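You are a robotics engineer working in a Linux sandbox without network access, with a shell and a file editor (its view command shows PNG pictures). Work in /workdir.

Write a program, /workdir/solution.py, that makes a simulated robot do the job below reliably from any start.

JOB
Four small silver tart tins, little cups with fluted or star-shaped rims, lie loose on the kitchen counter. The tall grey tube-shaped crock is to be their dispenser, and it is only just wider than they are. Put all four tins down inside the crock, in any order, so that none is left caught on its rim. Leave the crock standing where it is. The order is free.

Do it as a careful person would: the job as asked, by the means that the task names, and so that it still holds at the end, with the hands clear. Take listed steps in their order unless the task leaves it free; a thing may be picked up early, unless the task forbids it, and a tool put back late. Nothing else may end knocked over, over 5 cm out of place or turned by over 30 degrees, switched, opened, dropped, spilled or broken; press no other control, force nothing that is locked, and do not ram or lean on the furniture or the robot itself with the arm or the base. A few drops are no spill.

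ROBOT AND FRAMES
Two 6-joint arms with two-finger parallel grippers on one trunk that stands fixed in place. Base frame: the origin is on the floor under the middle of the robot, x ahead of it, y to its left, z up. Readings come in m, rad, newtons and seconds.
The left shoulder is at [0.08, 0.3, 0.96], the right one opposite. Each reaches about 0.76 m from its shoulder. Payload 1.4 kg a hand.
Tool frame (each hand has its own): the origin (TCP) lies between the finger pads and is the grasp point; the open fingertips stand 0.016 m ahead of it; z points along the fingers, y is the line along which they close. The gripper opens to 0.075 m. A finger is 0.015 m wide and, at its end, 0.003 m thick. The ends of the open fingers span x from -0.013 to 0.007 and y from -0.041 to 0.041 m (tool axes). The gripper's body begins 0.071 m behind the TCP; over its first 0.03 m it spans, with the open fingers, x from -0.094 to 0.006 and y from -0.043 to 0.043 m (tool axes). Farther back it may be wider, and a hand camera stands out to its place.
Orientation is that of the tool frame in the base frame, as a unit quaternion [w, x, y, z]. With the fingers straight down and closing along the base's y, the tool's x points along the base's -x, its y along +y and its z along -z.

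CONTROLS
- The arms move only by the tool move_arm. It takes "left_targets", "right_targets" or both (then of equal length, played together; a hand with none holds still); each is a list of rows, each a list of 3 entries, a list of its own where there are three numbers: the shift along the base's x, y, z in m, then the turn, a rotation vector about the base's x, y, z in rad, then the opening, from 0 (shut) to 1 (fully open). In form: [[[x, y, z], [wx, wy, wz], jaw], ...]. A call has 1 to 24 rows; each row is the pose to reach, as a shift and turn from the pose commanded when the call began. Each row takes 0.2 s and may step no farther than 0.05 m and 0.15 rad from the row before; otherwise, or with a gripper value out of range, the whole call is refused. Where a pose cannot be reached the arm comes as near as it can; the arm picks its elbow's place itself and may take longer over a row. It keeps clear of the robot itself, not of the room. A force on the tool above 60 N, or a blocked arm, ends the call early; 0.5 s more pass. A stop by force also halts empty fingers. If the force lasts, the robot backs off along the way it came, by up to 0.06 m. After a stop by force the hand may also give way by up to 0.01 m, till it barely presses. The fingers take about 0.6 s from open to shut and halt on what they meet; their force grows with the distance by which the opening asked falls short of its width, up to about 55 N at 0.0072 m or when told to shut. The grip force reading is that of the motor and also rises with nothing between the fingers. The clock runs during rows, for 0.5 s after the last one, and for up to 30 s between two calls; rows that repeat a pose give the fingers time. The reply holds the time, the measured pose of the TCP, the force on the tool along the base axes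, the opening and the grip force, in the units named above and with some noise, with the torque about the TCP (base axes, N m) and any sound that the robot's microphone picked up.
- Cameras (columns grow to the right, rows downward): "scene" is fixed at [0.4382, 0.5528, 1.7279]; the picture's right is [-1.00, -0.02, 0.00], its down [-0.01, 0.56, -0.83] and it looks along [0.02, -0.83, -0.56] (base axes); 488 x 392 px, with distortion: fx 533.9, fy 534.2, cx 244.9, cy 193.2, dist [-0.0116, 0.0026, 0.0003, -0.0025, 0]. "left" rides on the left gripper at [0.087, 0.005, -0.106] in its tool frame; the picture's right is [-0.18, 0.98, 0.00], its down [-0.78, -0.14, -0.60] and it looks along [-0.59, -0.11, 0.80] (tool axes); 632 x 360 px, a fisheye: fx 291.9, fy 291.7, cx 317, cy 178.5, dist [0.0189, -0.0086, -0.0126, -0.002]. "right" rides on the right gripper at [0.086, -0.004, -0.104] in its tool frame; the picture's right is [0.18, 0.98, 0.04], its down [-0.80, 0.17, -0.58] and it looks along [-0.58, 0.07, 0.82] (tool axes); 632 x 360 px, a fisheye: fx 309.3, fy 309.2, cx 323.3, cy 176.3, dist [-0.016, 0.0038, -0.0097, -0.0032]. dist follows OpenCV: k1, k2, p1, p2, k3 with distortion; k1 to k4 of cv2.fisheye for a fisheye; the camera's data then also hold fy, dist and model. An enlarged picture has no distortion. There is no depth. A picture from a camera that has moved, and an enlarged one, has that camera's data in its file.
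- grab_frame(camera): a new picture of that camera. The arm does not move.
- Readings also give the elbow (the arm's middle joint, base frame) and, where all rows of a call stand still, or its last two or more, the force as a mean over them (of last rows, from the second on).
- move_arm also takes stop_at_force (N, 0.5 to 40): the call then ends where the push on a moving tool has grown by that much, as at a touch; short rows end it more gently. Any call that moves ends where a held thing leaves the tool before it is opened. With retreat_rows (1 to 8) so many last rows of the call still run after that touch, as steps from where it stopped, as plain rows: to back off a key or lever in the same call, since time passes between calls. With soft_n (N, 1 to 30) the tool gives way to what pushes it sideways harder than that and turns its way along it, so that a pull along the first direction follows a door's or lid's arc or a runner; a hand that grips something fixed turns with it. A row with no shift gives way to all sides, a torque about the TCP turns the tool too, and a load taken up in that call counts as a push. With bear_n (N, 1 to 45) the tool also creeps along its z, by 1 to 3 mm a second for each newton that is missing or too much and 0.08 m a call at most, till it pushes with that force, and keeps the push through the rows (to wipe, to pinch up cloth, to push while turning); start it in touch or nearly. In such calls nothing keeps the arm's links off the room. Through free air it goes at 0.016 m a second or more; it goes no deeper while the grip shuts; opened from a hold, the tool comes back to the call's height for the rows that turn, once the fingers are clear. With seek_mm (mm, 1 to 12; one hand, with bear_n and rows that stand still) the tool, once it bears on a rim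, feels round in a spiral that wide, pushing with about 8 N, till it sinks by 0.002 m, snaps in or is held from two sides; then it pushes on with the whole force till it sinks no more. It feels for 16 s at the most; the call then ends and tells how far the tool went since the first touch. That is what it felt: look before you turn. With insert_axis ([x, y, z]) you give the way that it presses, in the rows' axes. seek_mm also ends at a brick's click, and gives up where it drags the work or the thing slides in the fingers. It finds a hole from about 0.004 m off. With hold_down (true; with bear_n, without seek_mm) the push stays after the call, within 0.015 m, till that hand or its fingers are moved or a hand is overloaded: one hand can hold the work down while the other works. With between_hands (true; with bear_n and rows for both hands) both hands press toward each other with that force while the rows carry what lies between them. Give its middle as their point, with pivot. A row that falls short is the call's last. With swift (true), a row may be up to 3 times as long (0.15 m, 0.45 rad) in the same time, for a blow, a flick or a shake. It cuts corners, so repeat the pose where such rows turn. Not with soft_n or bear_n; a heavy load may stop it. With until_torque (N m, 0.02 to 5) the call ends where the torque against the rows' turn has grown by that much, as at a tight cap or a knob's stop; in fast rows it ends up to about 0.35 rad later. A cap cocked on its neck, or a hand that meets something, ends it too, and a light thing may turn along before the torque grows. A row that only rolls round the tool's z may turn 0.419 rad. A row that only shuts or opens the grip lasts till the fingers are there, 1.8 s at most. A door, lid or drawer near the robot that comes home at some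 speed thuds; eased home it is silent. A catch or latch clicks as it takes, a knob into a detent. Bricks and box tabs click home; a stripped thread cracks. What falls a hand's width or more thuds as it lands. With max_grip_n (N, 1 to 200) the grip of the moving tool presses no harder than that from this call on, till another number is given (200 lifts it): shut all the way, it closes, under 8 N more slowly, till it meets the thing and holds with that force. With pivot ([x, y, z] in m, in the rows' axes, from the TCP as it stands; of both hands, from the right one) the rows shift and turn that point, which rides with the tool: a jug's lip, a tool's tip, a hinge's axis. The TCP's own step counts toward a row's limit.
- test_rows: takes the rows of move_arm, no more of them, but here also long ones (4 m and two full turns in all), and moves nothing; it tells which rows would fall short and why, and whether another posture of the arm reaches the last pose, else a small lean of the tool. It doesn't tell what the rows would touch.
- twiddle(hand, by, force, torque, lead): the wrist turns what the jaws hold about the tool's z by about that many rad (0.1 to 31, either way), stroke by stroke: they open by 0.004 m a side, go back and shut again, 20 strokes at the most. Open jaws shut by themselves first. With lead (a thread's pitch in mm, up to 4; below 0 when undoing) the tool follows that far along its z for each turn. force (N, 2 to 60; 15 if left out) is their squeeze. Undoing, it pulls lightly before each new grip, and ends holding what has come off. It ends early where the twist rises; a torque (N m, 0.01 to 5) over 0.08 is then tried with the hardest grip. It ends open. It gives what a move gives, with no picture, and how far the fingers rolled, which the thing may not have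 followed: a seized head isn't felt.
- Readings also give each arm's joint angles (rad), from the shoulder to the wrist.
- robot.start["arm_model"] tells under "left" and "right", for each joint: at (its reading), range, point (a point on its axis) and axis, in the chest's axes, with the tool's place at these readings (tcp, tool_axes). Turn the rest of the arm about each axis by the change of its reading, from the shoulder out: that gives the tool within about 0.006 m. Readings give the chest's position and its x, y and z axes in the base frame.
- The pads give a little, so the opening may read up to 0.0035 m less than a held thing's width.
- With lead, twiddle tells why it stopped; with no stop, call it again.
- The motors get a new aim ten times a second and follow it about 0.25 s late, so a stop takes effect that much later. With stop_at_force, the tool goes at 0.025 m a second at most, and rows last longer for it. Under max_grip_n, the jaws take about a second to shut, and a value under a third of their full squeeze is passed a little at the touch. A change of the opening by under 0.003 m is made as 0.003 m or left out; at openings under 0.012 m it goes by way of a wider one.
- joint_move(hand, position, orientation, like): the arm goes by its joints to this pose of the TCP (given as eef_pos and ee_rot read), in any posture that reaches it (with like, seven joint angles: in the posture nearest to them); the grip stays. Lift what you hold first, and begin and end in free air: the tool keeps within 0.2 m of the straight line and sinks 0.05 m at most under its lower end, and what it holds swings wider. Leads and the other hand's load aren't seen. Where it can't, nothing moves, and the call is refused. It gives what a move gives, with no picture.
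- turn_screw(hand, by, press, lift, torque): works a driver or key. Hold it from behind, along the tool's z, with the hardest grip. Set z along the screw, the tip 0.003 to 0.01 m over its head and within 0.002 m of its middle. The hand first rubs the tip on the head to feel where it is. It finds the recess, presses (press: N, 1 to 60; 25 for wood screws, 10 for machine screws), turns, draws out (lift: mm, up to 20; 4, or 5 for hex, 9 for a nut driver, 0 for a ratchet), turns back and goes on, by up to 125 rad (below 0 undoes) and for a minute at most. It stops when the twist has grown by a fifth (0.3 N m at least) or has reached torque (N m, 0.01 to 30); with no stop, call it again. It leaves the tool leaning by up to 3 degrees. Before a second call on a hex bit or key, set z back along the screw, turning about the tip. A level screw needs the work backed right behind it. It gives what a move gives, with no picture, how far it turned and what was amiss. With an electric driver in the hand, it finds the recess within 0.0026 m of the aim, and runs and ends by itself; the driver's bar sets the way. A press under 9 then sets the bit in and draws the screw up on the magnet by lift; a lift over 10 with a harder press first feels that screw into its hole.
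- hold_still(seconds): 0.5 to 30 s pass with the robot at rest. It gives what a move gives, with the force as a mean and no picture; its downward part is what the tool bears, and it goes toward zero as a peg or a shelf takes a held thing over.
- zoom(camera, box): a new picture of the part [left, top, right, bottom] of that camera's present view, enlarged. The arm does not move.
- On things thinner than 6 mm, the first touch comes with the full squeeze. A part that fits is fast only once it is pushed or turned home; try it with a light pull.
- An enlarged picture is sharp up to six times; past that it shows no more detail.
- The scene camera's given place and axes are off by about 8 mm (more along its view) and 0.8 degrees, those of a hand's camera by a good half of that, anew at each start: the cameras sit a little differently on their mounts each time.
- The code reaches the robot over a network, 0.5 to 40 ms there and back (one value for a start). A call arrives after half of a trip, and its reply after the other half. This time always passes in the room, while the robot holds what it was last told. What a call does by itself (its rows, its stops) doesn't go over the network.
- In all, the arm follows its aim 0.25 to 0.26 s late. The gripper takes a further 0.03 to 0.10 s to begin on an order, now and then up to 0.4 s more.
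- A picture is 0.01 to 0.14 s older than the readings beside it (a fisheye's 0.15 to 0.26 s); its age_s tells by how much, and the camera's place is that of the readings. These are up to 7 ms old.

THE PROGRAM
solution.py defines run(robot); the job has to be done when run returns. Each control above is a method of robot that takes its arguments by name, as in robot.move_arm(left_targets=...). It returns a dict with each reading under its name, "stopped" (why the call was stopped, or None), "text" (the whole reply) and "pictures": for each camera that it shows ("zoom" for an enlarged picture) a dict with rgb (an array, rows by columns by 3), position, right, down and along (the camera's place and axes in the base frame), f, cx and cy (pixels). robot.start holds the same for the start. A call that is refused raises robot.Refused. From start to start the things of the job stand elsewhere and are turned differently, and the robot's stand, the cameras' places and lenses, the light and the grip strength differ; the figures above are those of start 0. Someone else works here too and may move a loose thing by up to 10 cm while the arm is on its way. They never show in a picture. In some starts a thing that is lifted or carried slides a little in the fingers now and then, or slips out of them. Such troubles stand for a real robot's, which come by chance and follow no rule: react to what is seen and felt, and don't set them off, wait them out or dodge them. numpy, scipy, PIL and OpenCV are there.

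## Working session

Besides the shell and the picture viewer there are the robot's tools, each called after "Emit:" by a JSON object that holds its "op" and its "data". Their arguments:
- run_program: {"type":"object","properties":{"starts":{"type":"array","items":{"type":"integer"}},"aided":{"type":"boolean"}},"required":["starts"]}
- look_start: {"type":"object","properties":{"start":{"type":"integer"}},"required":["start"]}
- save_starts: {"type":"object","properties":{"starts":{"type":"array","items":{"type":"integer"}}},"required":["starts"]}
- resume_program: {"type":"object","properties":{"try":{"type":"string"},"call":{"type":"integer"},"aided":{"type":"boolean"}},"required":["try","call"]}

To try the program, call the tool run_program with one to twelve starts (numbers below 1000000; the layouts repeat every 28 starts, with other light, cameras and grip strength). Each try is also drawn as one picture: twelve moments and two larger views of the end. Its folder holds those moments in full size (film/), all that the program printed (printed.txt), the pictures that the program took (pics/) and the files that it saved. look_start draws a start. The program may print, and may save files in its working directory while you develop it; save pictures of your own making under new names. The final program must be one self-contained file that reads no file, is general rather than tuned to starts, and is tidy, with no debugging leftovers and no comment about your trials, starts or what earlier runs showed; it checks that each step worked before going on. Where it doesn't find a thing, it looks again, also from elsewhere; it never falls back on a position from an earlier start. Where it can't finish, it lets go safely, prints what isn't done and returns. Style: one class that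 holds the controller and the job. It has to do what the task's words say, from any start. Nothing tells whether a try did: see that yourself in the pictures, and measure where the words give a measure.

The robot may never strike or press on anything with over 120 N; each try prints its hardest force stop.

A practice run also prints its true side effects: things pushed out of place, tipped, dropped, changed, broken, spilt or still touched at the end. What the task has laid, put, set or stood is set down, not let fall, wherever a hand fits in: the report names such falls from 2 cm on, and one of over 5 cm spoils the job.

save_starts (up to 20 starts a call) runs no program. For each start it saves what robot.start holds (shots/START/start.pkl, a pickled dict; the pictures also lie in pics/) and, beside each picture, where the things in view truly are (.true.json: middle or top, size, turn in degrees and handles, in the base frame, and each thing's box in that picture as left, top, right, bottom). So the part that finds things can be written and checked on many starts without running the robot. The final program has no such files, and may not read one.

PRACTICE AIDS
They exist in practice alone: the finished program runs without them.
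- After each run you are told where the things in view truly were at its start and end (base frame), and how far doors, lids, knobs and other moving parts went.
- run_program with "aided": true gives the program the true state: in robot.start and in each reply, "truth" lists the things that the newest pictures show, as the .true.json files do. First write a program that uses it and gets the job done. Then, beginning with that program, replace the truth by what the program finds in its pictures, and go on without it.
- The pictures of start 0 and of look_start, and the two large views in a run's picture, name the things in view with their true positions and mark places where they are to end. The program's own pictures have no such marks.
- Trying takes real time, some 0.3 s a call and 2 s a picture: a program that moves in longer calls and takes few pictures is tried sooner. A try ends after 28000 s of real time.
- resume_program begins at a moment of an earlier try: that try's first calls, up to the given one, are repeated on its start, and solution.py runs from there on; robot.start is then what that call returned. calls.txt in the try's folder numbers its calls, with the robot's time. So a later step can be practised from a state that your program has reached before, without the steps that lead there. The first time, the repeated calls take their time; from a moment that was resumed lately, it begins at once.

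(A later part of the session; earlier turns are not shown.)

```bash
cd /workdir && cat runs/013_start55/out.txt | cut -c1-230 | head -220
```

```text
  t=2.0 park/rise left n=7 d=[-10, 0, 161] rot=14 at [384, 301, 1046] err [1, -1, -4] F [-2.9, -0.9, -3.7] open 0.0751 
  t=4.9 survey/park left n=12 d=[-205, 304, 4] rot=69 at [177, 605, 1055] err [-2, 0, 5] F [-1.5, -3.7, -3.3] open 0.0751 
  t=6.9 park/rise right n=7 d=[-10, 0, 166] rot=14 at [387, -297, 1046] err [1, 0, -4] F [-3.4, 1.6, -4.5] open 0.0751 
  t=9.9 survey/park right n=12 d=[-208, -309, 4] rot=70 at [176, -605, 1053] err [-3, 1, 3] F [1.2, -1.1, 0.2] open 0.0751 
  t=22.5 measure/travel right n=21 d=[191, 306, 25] rot=130 at [369, -301, 1079] err [2, -2, 1] F [2.3, -0.1, 1.5] open 0.0751 
  t=25.1 measure/travel right n=10 d=[-51, 156, 10] rot=56 at [316, -144, 1088] err [-2, 0, -1] F [0.0, -0.3, 0.8] open 0.0751 
 pic 18 LOC kind 0 q 0.82 [570, 72, 943] err [23, 31, -18] lean [ 3.6 -0.7  0. ] 
  t=27.4 measure/travel right n=6 d=[122, 72, -119] rot=0 at [434, -75, 968] err [-5, -2, -1] F [-3.6, -0.9, -0.4] open 0.0751 
 pic 19 LOC kind 0 q 0.85 [560, 60, 951] err [12, 19, -10] lean [ 3.  -0.4 -0. ] 
MEASURE 0.060624235909606604 0.8332368373226844 0.06046249835183382 0.061540748736985736 0.0618705035971223 0.833
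SURVEY 20 [(0, 0.92, [543, 32, 959]), (6, 0.78, [433, -180, 851]), (10, 0.81, [565, -135, 851]), (6, 0.77, [404, 8, 851]), (5, 0.74, [520, 135, 851])] glimpses [[344, -28, 851]]
PICK right kind 6 [404, 8, 851] roll -90 tilt 26 heading 42 cost 0.00
  t=29.7 travel/rise right n=4 d=[-9, -5, 66] rot=0 at [429, -78, 1028] err [4, 2, -6] F [0.9, 0.5, -1.9] open 0.0751 
  t=31.2 pick/travel right n=5 d=[-77, 39, 6] rot=24 at [354, -40, 1042] err [2, -2, 8] F [-1.6, -3.8, -2.8] open 0.0751 
 pic 20 LOC kind 6 q 0.77 [407, 4, 857] err [0, -11, 5] lean [0.7 0.2 0. ] 
  t=33.2 pick/close_in right n=6 d=[12, 4, -129] rot=1 at [366, -34, 918] err [-1, 2, 5] F [-1.2, 0.5, 1.3] open 0.0224 
 pic 21 LOC kind 6 q 0.74 [409, 7, 851] err [2, -8, -1] lean [ 0.3  0.3 -0. ] 
  t=34.7 pick/close_in right n=4 d=[14, 10, -40] rot=0 at [378, -23, 878] err [-1, 1, -1] F [-1.2, 0.0, 1.8] open 0.0224 
 pic 22 LOC kind 6 q 0.75 [410, 8, 851] err [3, -7, -1] lean [ 0.3 -0.1 -0. ] 
  t=36.1 pick/close_in right n=3 d=[9, 7, -19] rot=0 at [386, -18, 858] err [-2, -2, -1] F [-2.5, -2.0, 1.8] open 0.0224 
 pic 23 LOC kind 6 q 0.73 [412, 12, 848] err [4, -4, -4] lean [-0.2 -0.2  0. ] 
  t=37.2 pick/close_in right n=2 d=[6, 8, -7] rot=0 at [395, -8, 856] err [4, 3, 5] F [-4.4, -6.2, 3.5] open 0.0228 
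 pic 24 LOC kind 6 q 0.70 [424, 25, 845] err [3, -3, -8] lean [-3.7  0.8  0. ] 
  t=38.4 pick/close_in right n=2 d=[9, 10, -8] rot=1 at [407, 5, 850] err [3, 2, 3] F [-3.9, -3.3, 4.5] open 0.0224 
 pic 25 LOC kind 6 q 0.62 [442, 90, 787] err [5, 46, -71] lean [-3.7  0.8  0. ] 
PICK right kind 6 [433, -180, 851] roll -90 tilt 26 heading 18 cost 0.00
  t=42.1 travel/rise right n=8 d=[-8, -7, 184] rot=0 at [396, -6, 1015] err [-3, -4, -19] F [0.9, 0.3, -1.5] open 0.0224 
  t=44.0 pick/travel right n=7 d=[-30, -195, 19] rot=24 at [366, -198, 1042] err [-1, 3, 7] F [1.2, 2.1, 2.2] open 0.0224 
 pic 26 LOC kind 6 q 0.79 [433, -182, 855] err [-3, -7, 3] lean [ 1.8 -0.2  0. ] 
  t=46.0 pick/close_in right n=6 d=[14, -4, -130] rot=2 at [380, -203, 914] err [0, -1, 3] F [-0.2, 1.2, 2.6] open 0.0224 
 pic 27 LOC kind 6 q 0.76 [436, -181, 852] err [0, -6, 0] lean [ 1.1 -1.1  0. ] 
  t=47.5 pick/close_in right n=4 d=[17, 6, -37] rot=1 at [397, -197, 877] err [0, 0, 0] F [-0.2, 1.1, 2.1] open 0.0224 
 pic 28 LOC kind 6 q 0.73 [437, -180, 849] err [1, -5, -3] lean [ 0.4 -0.6  0. ] 
  t=48.9 pick/close_in right n=3 d=[9, 4, -20] rot=0 at [406, -194, 859] err [0, -1, 1] F [0.1, 0.5, 1.7] open 0.0224 
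 pic 29 LOC kind 6 q 0.73 [437, -180, 849] err [1, -5, -3] lean [ 0.3 -0.8  0. ] 
  t=50.0 pick/close_in right n=2 d=[3, 2, -7] rot=0 at [407, -193, 849] err [-2, -1, -2] F [-4.0, -1.6, 1.5] open 0.0228 
 pic 30 LOC kind 6 q 0.68 [437, -179, 849] err [2, -3, -3] lean [ 0.5 -1.2  0. ] 
  t=51.2 pick/close_in right n=2 d=[3, 2, 1] rot=0 at [408, -192, 849] err [-2, -1, -1] F [-4.0, -2.2, 1.5] open 0.0228 
 pic 31 LOC kind 6 q 0.72 [437, -177, 848] err [2, -1, -4] lean [ 0.5 -1.   0. ] 
  t=53.9 pick/set_jaws right n=4 d=[0, 0, 0] rot=0 at [411, -190, 850] err [4, 2, 1] F [-0.5, 0.2, 1.1] open 0.0048 
  t=55.3 pick right n=4 d=[-4, -2, 39] rot=1 at [404, -194, 882] err [-4, -2, -7] F [0.0, -1.1, -2.6] open 0.0048 
  t=57.2 pick right n=7 d=[-33, -8, 152] rot=2 at [374, -200, 1034] err [3, 2, 0] F [0.2, -0.9, -2.6] open 0.0048 
  t=59.8 deliver right n=10 d=[113, 194, 0] rot=17 at [488, -7, 1041] err [1, -1, 6] F [-2.5, -1.1, -1.1] open 0.0048 
 pic 32 LOC kind 0 q 0.87 [549, 40, 962] err [1, -1, 1] lean [ 2.  -0.8  0. ] load q 0.77 [-1, -24, 14] [ 0.01 -0.47 -0.88] err [4, -3, -2]
  t=61.6 deliver/close_in right n=5 d=[29, 24, -37] rot=2 at [514, 15, 1007] err [-3, -2, 3] F [-5.1, -4.8, -1.9] open 0.0048 
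 pic 33 LOC kind 0 q 0.82 [551, 39, 962] err [3, -2, 1] lean [ 2.  -0.7  0. ] load q 0.77 [0, -24, 13] [-0.   -0.47 -0.88] err [4, -5, 0]
  t=63.1 deliver/close_in right n=3 d=[13, 7, -24] rot=0 at [525, 25, 982] err [-2, 3, -1] F [-6.0, -3.8, -1.8] open 0.0048 
 pic 34 LOC kind 0 q 0.78 [551, 38, 962] err [4, -3, 1] lean [ 1.9 -0.5 -0. ] load q 0.76 [0, -24, 12] [-0.01 -0.46 -0.89] err [5, -5, 0]
  t=64.3 deliver/close_in right n=2 d=[7, 0, -10] rot=1 at [534, 23, 970] err [2, -2, -1] F [-5.6, -3.7, -2.7] open 0.0048 
 pic 35 LOC kind 0 q 0.74 [552, 37, 963] err [4, -4, 2] lean [ 1.9 -0.3 -0. ] load q 0.66 [1, -24, 11] [-0.01 -0.47 -0.88] err [5, -6, 2]
  t=66.2 deliver/set_jaws right n=4 d=[0, 0, 0] rot=0 at [535, 24, 971] err [1, 1, 1] F [-2.3, -0.9, 0.3] open 0.0146 
  t=68.3 deliver right n=8 d=[-35, -24, 60] rot=3 at [504, 1, 1021] err [4, 0, -10] F [5.1, 3.8, 1.4] open 0.0146 
 pic 36 LOC kind 0 q 0.88 [546, 38, 962] err [1, -2, 1] lean [ 2.1 -0.5 -0. ] 
PICK right kind 10 [565, -135, 851] roll 90 tilt 26 heading 18 cost 0.06
  t=79.8 pick/travel right n=21 d=[1, -115, 9] rot=134 at [504, -113, 1034] err [-1, 2, 4] F [5.3, 1.8, 2.6] open 0.0146 
  t=82.3 pick/travel right n=10 d=[-6, -45, 0] rot=61 at [497, -159, 1033] err [-1, -1, -2] F [3.6, 1.0, 2.7] open 0.0146 
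 pic 37 LOC kind 10 q 0.76 [558, -127, 858] err [-11, 4, 6] lean [ 0.6 -1.1  0. ] 
  t=84.2 pick/close_in right n=6 d=[6, 17, -118] rot=1 at [503, -142, 924] err [0, -1, 10] F [-0.1, -0.4, 0.5] open 0.0224 
 pic 38 LOC kind 10 q 0.74 [559, -123, 850] err [-10, 8, -2] lean [ 1.8 -0.2 -0. ] 
  t=85.8 pick/close_in right n=4 d=[14, 9, -44] rot=1 at [515, -135, 878] err [-1, -1, -1] F [-0.3, -1.1, 1.8] open 0.0224 
 pic 39 LOC kind 10 q 0.70 [562, -124, 846] err [-7, 7, -6] lean [ 1.1  0.7 -0. ] 
  t=87.1 pick/close_in right n=3 d=[13, 3, -21] rot=0 at [526, -132, 855] err [-3, 0, -2] F [-4.3, -2.7, 0.3] open 0.0224 
 pic 40 LOC kind 10 q 0.72 [565, -125, 846] err [-5, 5, -6] lean [ 0.4  0.1 -0. ] 
  t=88.2 pick/close_in right n=2 d=[9, 1, -6] rot=0 at [538, -129, 854] err [3, 2, 5] F [-5.0, -1.2, 2.0] open 0.0224 
 pic 41 LOC kind 10 q 0.72 [581, -123, 842] err [-2, 4, -11] lean [ 2.4  3.2 -0. ] 
  t=89.3 pick/close_in right n=2 d=[13, -1, -9] rot=1 at [555, -125, 852] err [4, 5, 8] F [-9.8, -2.7, 2.5] open 0.0224 
 pic 42 LOC kind 10 q 0.77 [597, -118, 842] err [-2, 3, -11] lean [ 3.4  3.8 -0. ] 
PICK left kind 6 [442, 90, 787] roll -90 tilt 26 heading -29 cost 0.03
  t=92.2 park/rise right n=8 d=[-9, -3, 182] rot=0 at [543, -130, 1016] err [-3, -2, -18] F [0.2, 1.3, -0.9] open 0.0224 
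  t=97.0 travel/park right n=21 d=[-364, -476, 18] rot=28 at [181, -611, 1033] err [3, -6, -1] F [2.2, -3.4, 2.0] open 0.0224 
  t=100.9 pick/travel left n=17 d=[204, -480, -21] rot=31 at [382, 126, 1032] err [0, 1, -3] F [5.1, -0.2, 2.5] open 0.0751 
 pic 44 LOC kind 6 q 0.71 [428, 47, 852] err [-10, 1, 0] lean [-1.7 -2.4  0. ] 
PICK left kind 6 [428, 47, 852] roll -90 tilt 26 heading -35 cost 0.00
  t=103.6 pick/travel left n=3 d=[-12, -40, 3] rot=5 at [366, 87, 1036] err [-4, 1, 1] F [-2.2, 2.1, -1.6] open 0.0224 
 pic 45 LOC kind 6 q 0.76 [425, 42, 849] err [-13, -4, -3] lean [-3.4 -1.2  0. ] 
  t=105.6 pick/close_in left n=6 d=[11, -16, -130] rot=1 at [382, 71, 911] err [5, -1, 6] F [1.2, 0.8, 2.3] open 0.0224 
 pic 46 LOC kind 6 q 0.74 [433, 50, 843] err [-5, 4, -9] lean [-1.2 -1.9 -0. ] 
  t=107.3 pick/close_in left n=4 d=[14, 1, -42] rot=1 at [396, 70, 868] err [-1, -1, -1] F [-2.5, 0.3, 1.1] open 0.0224 
 pic 47 LOC kind 6 q 0.71 [435, 52, 842] err [-3, 6, -10] lean [-1.1 -2.3 -0.1] 
  t=108.6 pick/close_in left n=3 d=[11, -2, -18] rot=0 at [406, 68, 850] err [-1, 0, 0] F [-3.6, 1.0, 1.5] open 0.0224 
 pic 48 LOC kind 6 q 0.71 [441, 50, 842] err [-1, 6, -10] lean [-0.8 -2.2 -0.1] 
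  t=109.8 pick/close_in left n=2 d=[9, -3, -5] rot=0 at [417, 63, 848] err [3, -2, 4] F [-5.9, 1.5, 2.1] open 0.0228 
 pic 49 LOC kind 6 q 0.71 [454, 43, 841] err [-2, 7, -12] lean [ 0.5  0.3 -0.1] 
  t=110.9 pick/close_in left n=2 d=[9, -5, -5] rot=1 at [428, 57, 844] err [1, 0, 0] F [-3.8, 2.9, 3.9] open 0.0224 
 pic 50 LOC kind 6 q 0.62 [471, 31, 839] err [0, 5, -13] lean [-1.7 -1.4 -0.1] 
PICK left kind 5 [520, 135, 851] roll -90 tilt 26 heading -20 cost 0.08
  t=113.8 travel/rise left n=8 d=[-8, 6, 191] rot=0 at [416, 65, 1017] err [-4, 2, -18] F [0.8, -0.8, -1.6] open 0.0224 
  t=115.1 pick/travel left n=4 d=[38, 94, 18] rot=15 at [455, 159, 1038] err [1, 0, 3] F [2.2, -0.2, -0.9] open 0.0224 
 pic 51 LOC kind 5 q 0.76 [515, 143, 848] err [-9, 0, -4] lean [-0.1 -2.1  0. ] 
  t=117.1 pick/close_in left n=6 d=[5, 0, -133] rot=0 at [460, 159, 914] err [0, -1, 9] F [-0.1, -0.3, 2.0] open 0.0224 
 pic 52 LOC kind 5 q 0.73 [520, 144, 842] err [-4, 1, -10] lean [ 0.1 -2.3 -0. ] 
  t=118.7 pick/close_in left n=4 d=[17, -3, -42] rot=1 at [473, 158, 867] err [-5, 2, -5] F [-4.4, -0.1, -0.4] open 0.0224 
 pic 53 LOC kind 5 q 0.76 [521, 144, 843] err [-3, 1, -9] lean [ 1.  -3.3 -0. ] 
  t=120.0 pick/close_in left n=3 d=[16, -5, -16] rot=1 at [488, 154, 851] err [-1, 1, 0] F [-4.0, 0.2, 0.5] open 0.0224 
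 pic 54 LOC kind 5 q 0.78 [521, 144, 843] err [-3, 1, -9] lean [ 0.3 -4.   0. ] 
  t=121.2 pick/close_in left n=2 d=[4, -3, -5] rot=0 at [492, 152, 846] err [0, 1, 0] F [-2.8, 0.4, 1.5] open 0.0224 
 pic 55 LOC kind 5 q 0.78 [521, 143, 843] err [-3, 0, -9] lean [ 0.3 -4.   0. ] 
  t=123.8 pick/set_jaws left n=4 d=[0, 0, 0] rot=0 at [494, 151, 847] err [2, -1, 1] F [-1.7, 0.2, 0.7] open 0.0048 
  t=125.1 pick left n=4 d=[-2, 1, 39] rot=0 at [492, 153, 877] err [-1, 0, -9] F [0.6, 0.6, -1.8] open 0.0048 
  t=127.1 pick left n=7 d=[-38, 11, 157] rot=1 at [456, 162, 1036] err [2, -2, 2] F [3.7, -2.4, 0.6] open 0.0048 
  t=128.6 deliver left n=5 d=[33, -92, -2] rot=9 at [487, 71, 1043] err [-2, 1, 8] F [-5.3, 3.0, -3.1] open 0.0048 
 pic 56 LOC kind 0 q 0.91 [545, 42, 954] err [-1, 2, -7] lean [-0.8 -3.8  0. ] load q 0.77 [1, -24, 18] [ 0.   -0.45 -0.9 ] err [0, 3, -9]
  t=130.5 deliver/close_in left n=5 d=[22, -8, -44] rot=1 at [510, 64, 1002] err [1, 1, 3] F [-2.2, 0.6, 0.3] open 0.0048 
 pic 57 LOC kind 0 q 0.88 [545, 43, 954] err [-1, 3, -7] lean [-0.6 -3.8  0. ] load q 0.76 [1, -24, 18] [ 0.   -0.45 -0.89] err [-1, 3, -9]
  t=131.9 deliver/close_in left n=3 d=[8, -5, -25] rot=0 at [519, 59, 978] err [1, 1, 1] F [0.5, 1.2, 1.2] open 0.0048 
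 pic 58 LOC kind 0 q 0.87 [545, 42, 954] err [-1, 3, -7] lean [-0.6 -3.8  0. ] load q 0.73 [1, -24, 18] [ 0.   -0.45 -0.89] err [0, 2, -9]
  t=133.2 deliver/close_in left n=2 d=[3, -3, -10] rot=0 at [522, 56, 967] err [-1, 0, 0] F [0.2, 0.6, 1.4] open 0.0048 
 pic 59 LOC kind 0 q 0.87 [545, 43, 954] err [-1, 3, -7] lean [-0.6 -3.9  0. ] load q 0.73 [1, -24, 18] [-0.   -0.45 -0.89] err [-1, 3, -9]
  t=135.0 deliver/set_jaws left n=4 d=[0, 0, 0] rot=0 at [522, 56, 964] err [0, 0, -4] F [1.3, 0.4, 2.1] open 0.0146 
  t=137.0 deliver left n=7 d=[-19, 10, 60] rot=0 at [503, 65, 1012] err [0, -1, -12] F [-1.0, 0.4, -3.0] open 0.0146 
  t=137.9 deliver/rise left n=2 d=[-9, 5, 23] rot=0 at [495, 70, 1035] err [1, 0, 1] F [-0.1, 0.3, -1.6] open 0.0146 
 pic 60 LOC kind 0 q 0.91 [544, 45, 955] err [0, 4, -6] lean [-0.6 -3.9  0. ] 
PICK right kind 10 [597, -118, 842] roll 90 tilt 26 heading 34 cost 0.14
  t=149.5 travel/park left n=21 d=[-288, 532, -1] rot=28 at [210, 604, 1041] err [3, 2, 7] F [1.3, 2.7, 1.0] open 0.0146 
  t=150.4 travel/park left n=2 d=[-31, 2, -7] rot=2 at [178, 604, 1035] err [-1, -1, 1] F [2.1, 3.1, 1.5] open 0.0146 
  t=155.0 pick/travel right n=20 d=[356, 454, 1] rot=32 at [531, -156, 1040] err [-6, 1, 5] F [-2.9, -1.1, -0.5] open 0.0224 
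 pic 61 LOC kind 10 q 0.69 [580, -123, 857] err [-11, -2, 5] lean [-1.3 -0.8  0. ] 
  t=156.9 pick/close_in right n=6 d=[0, 4, -126] rot=1 at [535, -154, 919] err [4, -2, 6] F [1.1, -0.7, 2.6] open 0.0224 
 pic 62 LOC kind 10 q 0.73 [581, -117, 849] err [-10, 4, -3] lean [0.3 0.5 0. ] 
  t=158.4 pick/close_in right n=4 d=[8, 16, -42] rot=1 at [542, -135, 877] err [-1, 3, 0] F [-2.0, -0.2, 0.6] open 0.0224 
 pic 63 LOC kind 10 q 0.73 [584, -116, 849] err [-7, 5, -3] lean [1.6 0.6 0. ] 
  t=159.8 pick/close_in right n=3 d=[12, 3, -20] rot=1 at [552, -132, 855] err [-2, -1, -2] F [-5.9, -0.7, 0.0] open 0.0224 
 pic 64 LOC kind 10 q 0.75 [592, -113, 845] err [-4, 4, -7] lean [ 0.9  1.1 -0. ] 
  t=161.1 pick/close_in right n=3 d=[13, 5, -7] rot=1 at [568, -128, 849] err [2, -1, 1] F [-5.7, -2.2, 1.0] open 0.0224 
 pic 65 LOC kind 10 q 0.71 [607, -104, 846] err [-4, 4, -6] lean [0.7 0.7 0. ] 
  t=162.4 pick/close_in right n=3 d=[3, 4, 22] rot=0 at [570, -124, 864] err [-1, 0, -6] F [2.9, 0.9, 0.0] open 0.0224 
 pic 66 LOC kind 10 q 0.73 [607, -103, 848] err [-6, 4, -4] lean [-0.1  0.1 -0. ] 
  t=163.7 pick/close_in right n=3 d=[10, 6, -13] rot=0 at [578, -118, 856] err [-2, 0, 4] F [-5.2, -1.7, 0.1] open 0.0224 
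 pic 67 LOC kind 10 q 0.73 [607, -103, 848] err [-6, 4, -4] lean [ 0.4 -0.4 -0. ] 
  t=164.9 pick/close_in right n=2 d=[3, 1, -4] rot=0 at [581, -117, 852] err [1, 0, 0] F [-11.0, -3.1, -0.9] open 0.0224 
 pic 68 LOC kind 10 q 0.74 [608, -103, 848] err [-5, 4, -4] lean [ 0.5 -0.4 -0. ] 
  t=167.4 pick/set_jaws right n=4 d=[0, 0, 0] rot=0 at [584, -116, 853] err [3, 0, 1] F [-3.6, -0.5, -0.2] open 0.002 
  t=168.8 pick right n=4 d=[-3, 0, 39] rot=0 at [577, -118, 874] err [-4, -1, -18] F [-4.2, -1.6, -2.3] open 0.002 
  t=170.7 pick right n=7 d=[-39, -25, 161] rot=4 at [541, -138, 1039] err [3, 4, 4] F [0.1, 0.5, -1.9] open 0.002 
  t=172.7 deliver right n=7 d=[-53, 144, -4] rot=2 at [488, 4, 1035] err [-1, -2, 1] F [1.7, 0.4, 0.7] open 0.002 
 pic 69 LOC kind 0 q 0.90 [538, 42, 960] err [-6, 1, -1] lean [ 1.1 -0.9 -0. ] load q 0.83 [-1, 24, 17] [ 0.08  0.43 -0.9 ] err [-3, 1, -4]
  t=174.3 deliver/close_in right n=4 d=[17, 16, -37] rot=1 at [503, 16, 1006] err [-2, -4, 8] F [-2.6, -1.6, -0.8] open 0.002 
 pic 70 LOC kind 0 q 0.90 [538, 42, 960] err [-5, 1, -1] lean [ 1.2 -0.9 -0. ] load q 0.83 [-1, 24, 18] [ 0.09  0.43 -0.9 ] err [-2, 1, -4]
  t=175.6 deliver/close_in right n=3 d=[8, 9, -23] rot=1 at [512, 26, 986] err [1, 1, 3] F [-1.4, -1.2, -0.7] open 0.002 
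 pic 71 LOC kind 0 q 0.82 [539, 42, 959] err [-4, 1, -2] lean [ 1.2 -0.9 -0. ] load q 0.77 [-1, 24, 18] [ 0.09  0.43 -0.9 ] err [-3, 2, -5]
  t=176.8 deliver/close_in right n=2 d=[4, 2, -14] rot=1 at [516, 28, 974] err [0, 1, 1] F [-0.4, -0.6, 1.2] open 0.002 
 pic 72 LOC kind 0 q 0.80 [539, 42, 960] err [-5, 1, -1] lean [ 1.  -0.8 -0. ] load q 0.80 [-1, 24, 18] [ 0.09  0.43 -0.9 ] err [-4, 2, -4]
  t=178.6 deliver/set_jaws right n=4 d=[0, 0, 0] rot=0 at [516, 29, 974] err [0, 1, 0] F [-0.1, -1.4, -0.1] open 0.0139 
  t=180.5 deliver right n=7 d=[-24, -17, 59] rot=1 at [495, 14, 1018] err [3, 2, -14] F [2.9, 2.0, -1.5] open 0.0139 
 pic 73 LOC kind 0 q 0.91 [539, 41, 960] err [-4, 1, -1] lean [ 1.1 -1.  -0. ] 
PICK right kind 6 [471, 31, 839] roll 90 tilt 26 heading 39 cost 0.86
  t=185.8 pick/travel right n=4 d=[-79, -27, 16] rot=4 at [419, -16, 1042] err [2, -2, 7] F [4.8, 1.2, 1.6] open 0.0139 
 pic 74 LOC kind 6 q 0.74 [456, 17, 851] err [-15, -9, -1] lean [-1.7  0.9  0. ] 
  t=187.8 pick/close_in right n=6 d=[-8, 0, -134] rot=1 at [409, -15, 916] err [-1, 0, 9] F [-0.1, -1.1, 1.1] open 0.0228 
 pic 75 LOC kind 6 q 0.77 [460, 26, 848] err [-11, 0, -4] lean [-0.   0.9  0. ] 
  t=189.3 pick/close_in right n=4 d=[16, 17, -39] rot=1 at [419, 0, 873] err [-6, -1, -4] F [-5.3, -4.1, 1.1] open 0.0228 
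 pic 76 LOC kind 6 q 0.76 [463, 28, 848] err [-8, 2, -4] lean [0.2 0.2 0. ] 
  t=190.6 pick/close_in right n=3 d=[16, 9, -16] rot=1 at [436, 11, 857] err [1, 2, 0] F [-3.7, -1.9, 0.7] open 0.0228 
 pic 77 LOC kind 6 q 0.80 [465, 27, 849] err [-6, 1, -3] lean [1.  0.2 0. ] 
  t=191.8 pick/close_in right n=2 d=[3, 0, -6] rot=0 at [440, 11, 852] err [1, 1, 0] F [-1.2, -1.5, 1.5] open 0.0228 
 pic 78 LOC kind 6 q 0.78 [465, 27, 849] err [-6, 1, -3] lean [1. 0. 0.] 
  t=194.5 pick/set_jaws right n=4 d=[0, 0, 0] rot=0 at [440, 11, 850] err [0, 0, -1] F [-1.9, -1.0, 0.8] open 0.0034 
  t=195.9 pick right n=4 d=[0, 0, 41] rot=0 at [440, 11, 881] err [0, 0, -11] F [-0.5, -0.3, -2.4] open 0.0034 
  t=197.8 pick right n=7 d=[-31, -26, 153] rot=1 at [410, -13, 1034] err [1, 3, 0] F [-1.3, -0.1, -3.0] open 0.0034 
  t=199.2 deliver right n=4 d=[75, 15, 0] rot=4 at [483, 2, 1044] err [-2, -1, 10] F [-5.7, -3.4, -4.2] open 0.0034 
 pic 79 LOC kind 0 q 0.91 [538, 40, 960] err [-4, 0, -1] lean [ 1.1 -1.   0. ] load q 0.80 [-3, 24, 16] [ 0.06  0.44 -0.89] err [-1, -1, -6]
  t=201.0 deliver/close_in right n=5 d=[19, 17, -42] rot=1 at [502, 15, 1002] err [-1, -3, 0] F [-3.4, -1.8, -0.5] open 0.0034 
 pic 80 LOC kind 0 q 0.92 [538, 42, 960] err [-5, 2, -1] lean [ 0.9 -0.8  0. ] load q 0.78 [-3, 24, 17] [ 0.06  0.44 -0.9 ] err [-2, 2, -5]
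  t=202.4 deliver/close_in right n=3 d=[9, 11, -21] rot=0 at [512, 27, 986] err [2, 1, 5] F [-0.1, -0.7, -0.1] open 0.0034 
 pic 81 LOC kind 0 q 0.84 [538, 41, 960] err [-5, 1, -1] lean [ 1.1 -0.8  0. ] load q 0.74 [-3, 24, 16] [ 0.06  0.44 -0.9 ] err [-2, 1, -5]
  t=203.7 deliver/close_in right n=2 d=[3, 1, -13] rot=1 at [515, 30, 974] err [0, 1, 1] F [0.3, -1.4, 2.4] open 0.0034 
 pic 82 LOC kind 0 q 0.83 [538, 42, 959] err [-4, 2, -2] lean [ 1.1 -0.7  0. ] load q 0.74 [-3, 24, 17] [ 0.06  0.43 -0.9 ] err [-2, 1, -6]
  t=205.5 deliver/set_jaws right n=4 d=[0, 0, 0] rot=0 at [515, 30, 974] err [0, 0, 0] F [0.4, -0.3, 0.8] open 0.0146 
  t=207.4 deliver right n=7 d=[-23, -16, 59] rot=1 at [495, 16, 1019] err [2, 3, -14] F [4.0, 2.0, 0.9] open 0.0146 
 pic 83 LOC kind 0 q 0.91 [536, 40, 960] err [-5, 1, -1] lean [ 1.1 -0.9  0. ] 
  t=217.6 survey/park right n=21 d=[-184, -588, 12] rot=30 at [311, -576, 1037] err [0, -4, 6] F [3.3, -4.6, 3.0] open 0.0146 
  t=219.2 survey/park right n=5 d=[-132, -30, -3] rot=7 at [181, -605, 1035] err [2, 0, 1] F [1.6, -3.7, 1.7] open 0.0146 
SURVEY 101 [(0, 0.92, [535, 30, 959])] glimpses [[585, -265, 851]]
PRINT All four tins are down inside the crock.
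PRINT time 219 cpu 54 pics 101
```

```bash
cd /workdir && cat tplan.py && python3 tplan.py | cut -c1-260
```

```text
import sys,json,pickle,time
sys.path.insert(0,'src')
from main import *
from dev import mouth
deg=np.degrees
for s in range(28):
    t=json.load(open(f'shots/{s}/pics/000_scene.true.json'))['things']
    d=pickle.load(open(f'shots/{s}/start.pkl','rb'))
    cr=[x for x in t if 'crock' in x['name']][0]
    J=TinLoader(SimpleNamespace(start=d)); J.width=cr['size'][2]/2.085; J.counter=cr['foot_top_z'][0]
    J.crock=SimpleNamespace(kind=0,pose=frame(mouth(cr)))
    J.tins=[SimpleNamespace(kind=6,pose=frame(x['centre'][:2]+[x['foot_top_z'][1]])) for x in t if x['name']=='tart tin']
    out=[];t0=time.time()
    while J.tins:
        P=[p for p in map(J.plan,J.tins) if p]
        if not P: out.append('NONE'); break
        p=min(P,key=lambda p:p.cost); J.tins=[x for x in J.tins if x is not p.tin]
        out.append('%s%+.0f v%+3.0f t%.0f/%.0f room%4.0f'%(p.arm.name[0],np.sign(p.roll),deg(p.veer),deg(tilt_of(p.pinch)),deg(tilt_of(p.over)),p.room*1000))
    print('%2d'%s,' | '.join(out),'%.1f'%(time.time()-t0))
 0 r-1 v +0 t26/26 room  70 | r-1 v +0 t26/26 room  88 | r+1 v+30 t26/26 room  73 | r-1 v-45 t38/26 room  80 0.9
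 1 r-1 v +0 t26/28 room  96 | r+1 v +0 t26/28 room  76 | l+1 v +0 t26/36 room  86 | r+1 v+30 t26/28 room  88 1.9
 2 l+1 v +0 t26/34 room 192 | l+1 v +0 t26/34 room 146 | r-1 v +0 t26/42 room  86 | r-1 v +0 t26/42 room 111 1.8
 3 l+1 v +0 t26/34 room 118 | l+1 v +0 t26/34 room 102 | l-1 v +0 t26/34 room  74 | r+1 v +0 t26/40 room  89 2.1
 4 l+1 v +0 t26/38 room  67 | l+1 v +0 t26/38 room 140 | l+1 v +0 t26/38 room 116 | r+1 v+15 t36/52 room  97 1.9
 5 r-1 v +0 t26/48 room 120 | r-1 v +0 t26/48 room 190 | r-1 v +0 t34/48 room  76 | r+1 v+15 t34/48 room  66 2.1
 6 l+1 v +0 t26/36 room 205 | l-1 v +0 t32/36 room  73 | l+1 v+15 t26/36 room  95 | l-1 v+30 t56/36 room  87 2.1
 7 l+1 v +0 t26/26 room  85 | r-1 v +0 t26/26 room  82 | r-1 v +0 t26/26 room 103 | l-1 v +0 t26/26 room  90 1.6
 8 l+1 v +0 t26/38 room 201 | l+1 v +0 t26/38 room 116 | l-1 v+15 t30/38 room  78 | r-1 v +0 t26/52 room  97 2.0
 9 l+1 v +0 t26/46 room 161 | l+1 v +0 t26/46 room 113 | r-1 v +0 t26/46 room 127 | r+1 v+15 t42/46 room  58 1.9
10 l+1 v +0 t26/40 room 216 | l+1 v +0 t26/40 room 107 | l+1 v+15 t36/40 room  77 | r-1 v +0 t32/50 room  74 2.0
11 r-1 v +0 t26/40 room 116 | r-1 v +0 t26/40 room 142 | r+1 v +0 t26/40 room  83 | r-1 v +0 t30/40 room 107 1.9
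12 r-1 v +0 t26/52 room 137 | r-1 v +0 t26/52 room  71 | r-1 v +0 t26/52 room 142 | r-1 v +0 t26/52 room 197 1.8
13 l+1 v +0 t26/48 room 171 | l+1 v +0 t26/48 room 123 | l+1 v +0 t38/48 room 115 | r-1 v +0 t26/52 room 102 2.0
14 l+1 v +0 t26/32 room 107 | r-1 v +0 t26/38 room 121 | r-1 v +0 t26/38 room 109 | r+1 v+30 t44/38 room  76 2.1
15 l+1 v +0 t26/34 room 151 | l+1 v +0 t30/34 room  78 | l+1 v +0 t26/34 room  65 | r-1 v +0 t26/44 room  76 1.8
16 l+1 v +0 t26/28 room 132 | l+1 v +0 t26/28 room 114 | l+1 v+30 t26/28 room  75 | r+1 v +0 t26/50 room  65 1.9
17 l+1 v +0 t26/36 room 178 | l+1 v +0 t26/36 room 124 | l+1 v +0 t36/36 room  98 | l-1 v+30 t48/36 room  84 2.0
18 r-1 v +0 t26/42 room 124 | r-1 v +0 t26/42 room 111 | r-1 v +0 t26/42 room  85 | r+1 v +0 t26/42 room  74 1.9
19 l+1 v +0 t26/44 room  68 | l+1 v +0 t26/44 room 140 | l+1 v +0 t26/44 room 141 | r-1 v +0 t26/48 room  66 1.9
20 l+1 v +0 t26/42 room 164 | l-1 v +0 t36/42 room  74 | l-1 v+30 t58/42 room  64 | r-1 v+15 t64/66 room  52 2.2
21 r-1 v +0 t26/38 room 120 | r+1 v +0 t26/38 room  94 | l+1 v +0 t26/42 room  76 | r-1 v+15 t26/38 room  75 2.0
22 l+1 v +0 t26/30 room 164 | l+1 v +0 t26/30 room  90 | l+1 v+15 t26/30 room  78 | r+1 v +0 t26/44 room  80 1.8
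23 l+1 v +0 t26/34 room  93 | l+1 v +0 t26/34 room 137 | l+1 v +0 t26/34 room 121 | r-1 v +0 t38/58 room  75 1.9
24 r-1 v +0 t26/40 room  92 | r-1 v +0 t26/40 room 110 | r-1 v +0 t26/40 room 192 | r+1 v+15 t26/40 room  79 2.0
25 l+1 v +0 t26/32 room  96 | l+1 v +0 t26/32 room 135 | l+1 v +0 t26/32 room 128 | r-1 v +0 t26/42 room 117 1.8
26 r-1 v +0 t26/30 room 162 | r-1 v +0 t26/30 room 140 | r+1 v+15 t26/30 room  83 | l-1 v-15 t26/36 room  86 2.0
27 l+1 v +0 t26/26 room 103 | l-1 v +0 t26/26 room  80 | r+1 v +0 t26/28 room  69 | l-1 v +0 t26/26 room  63 1.7
```

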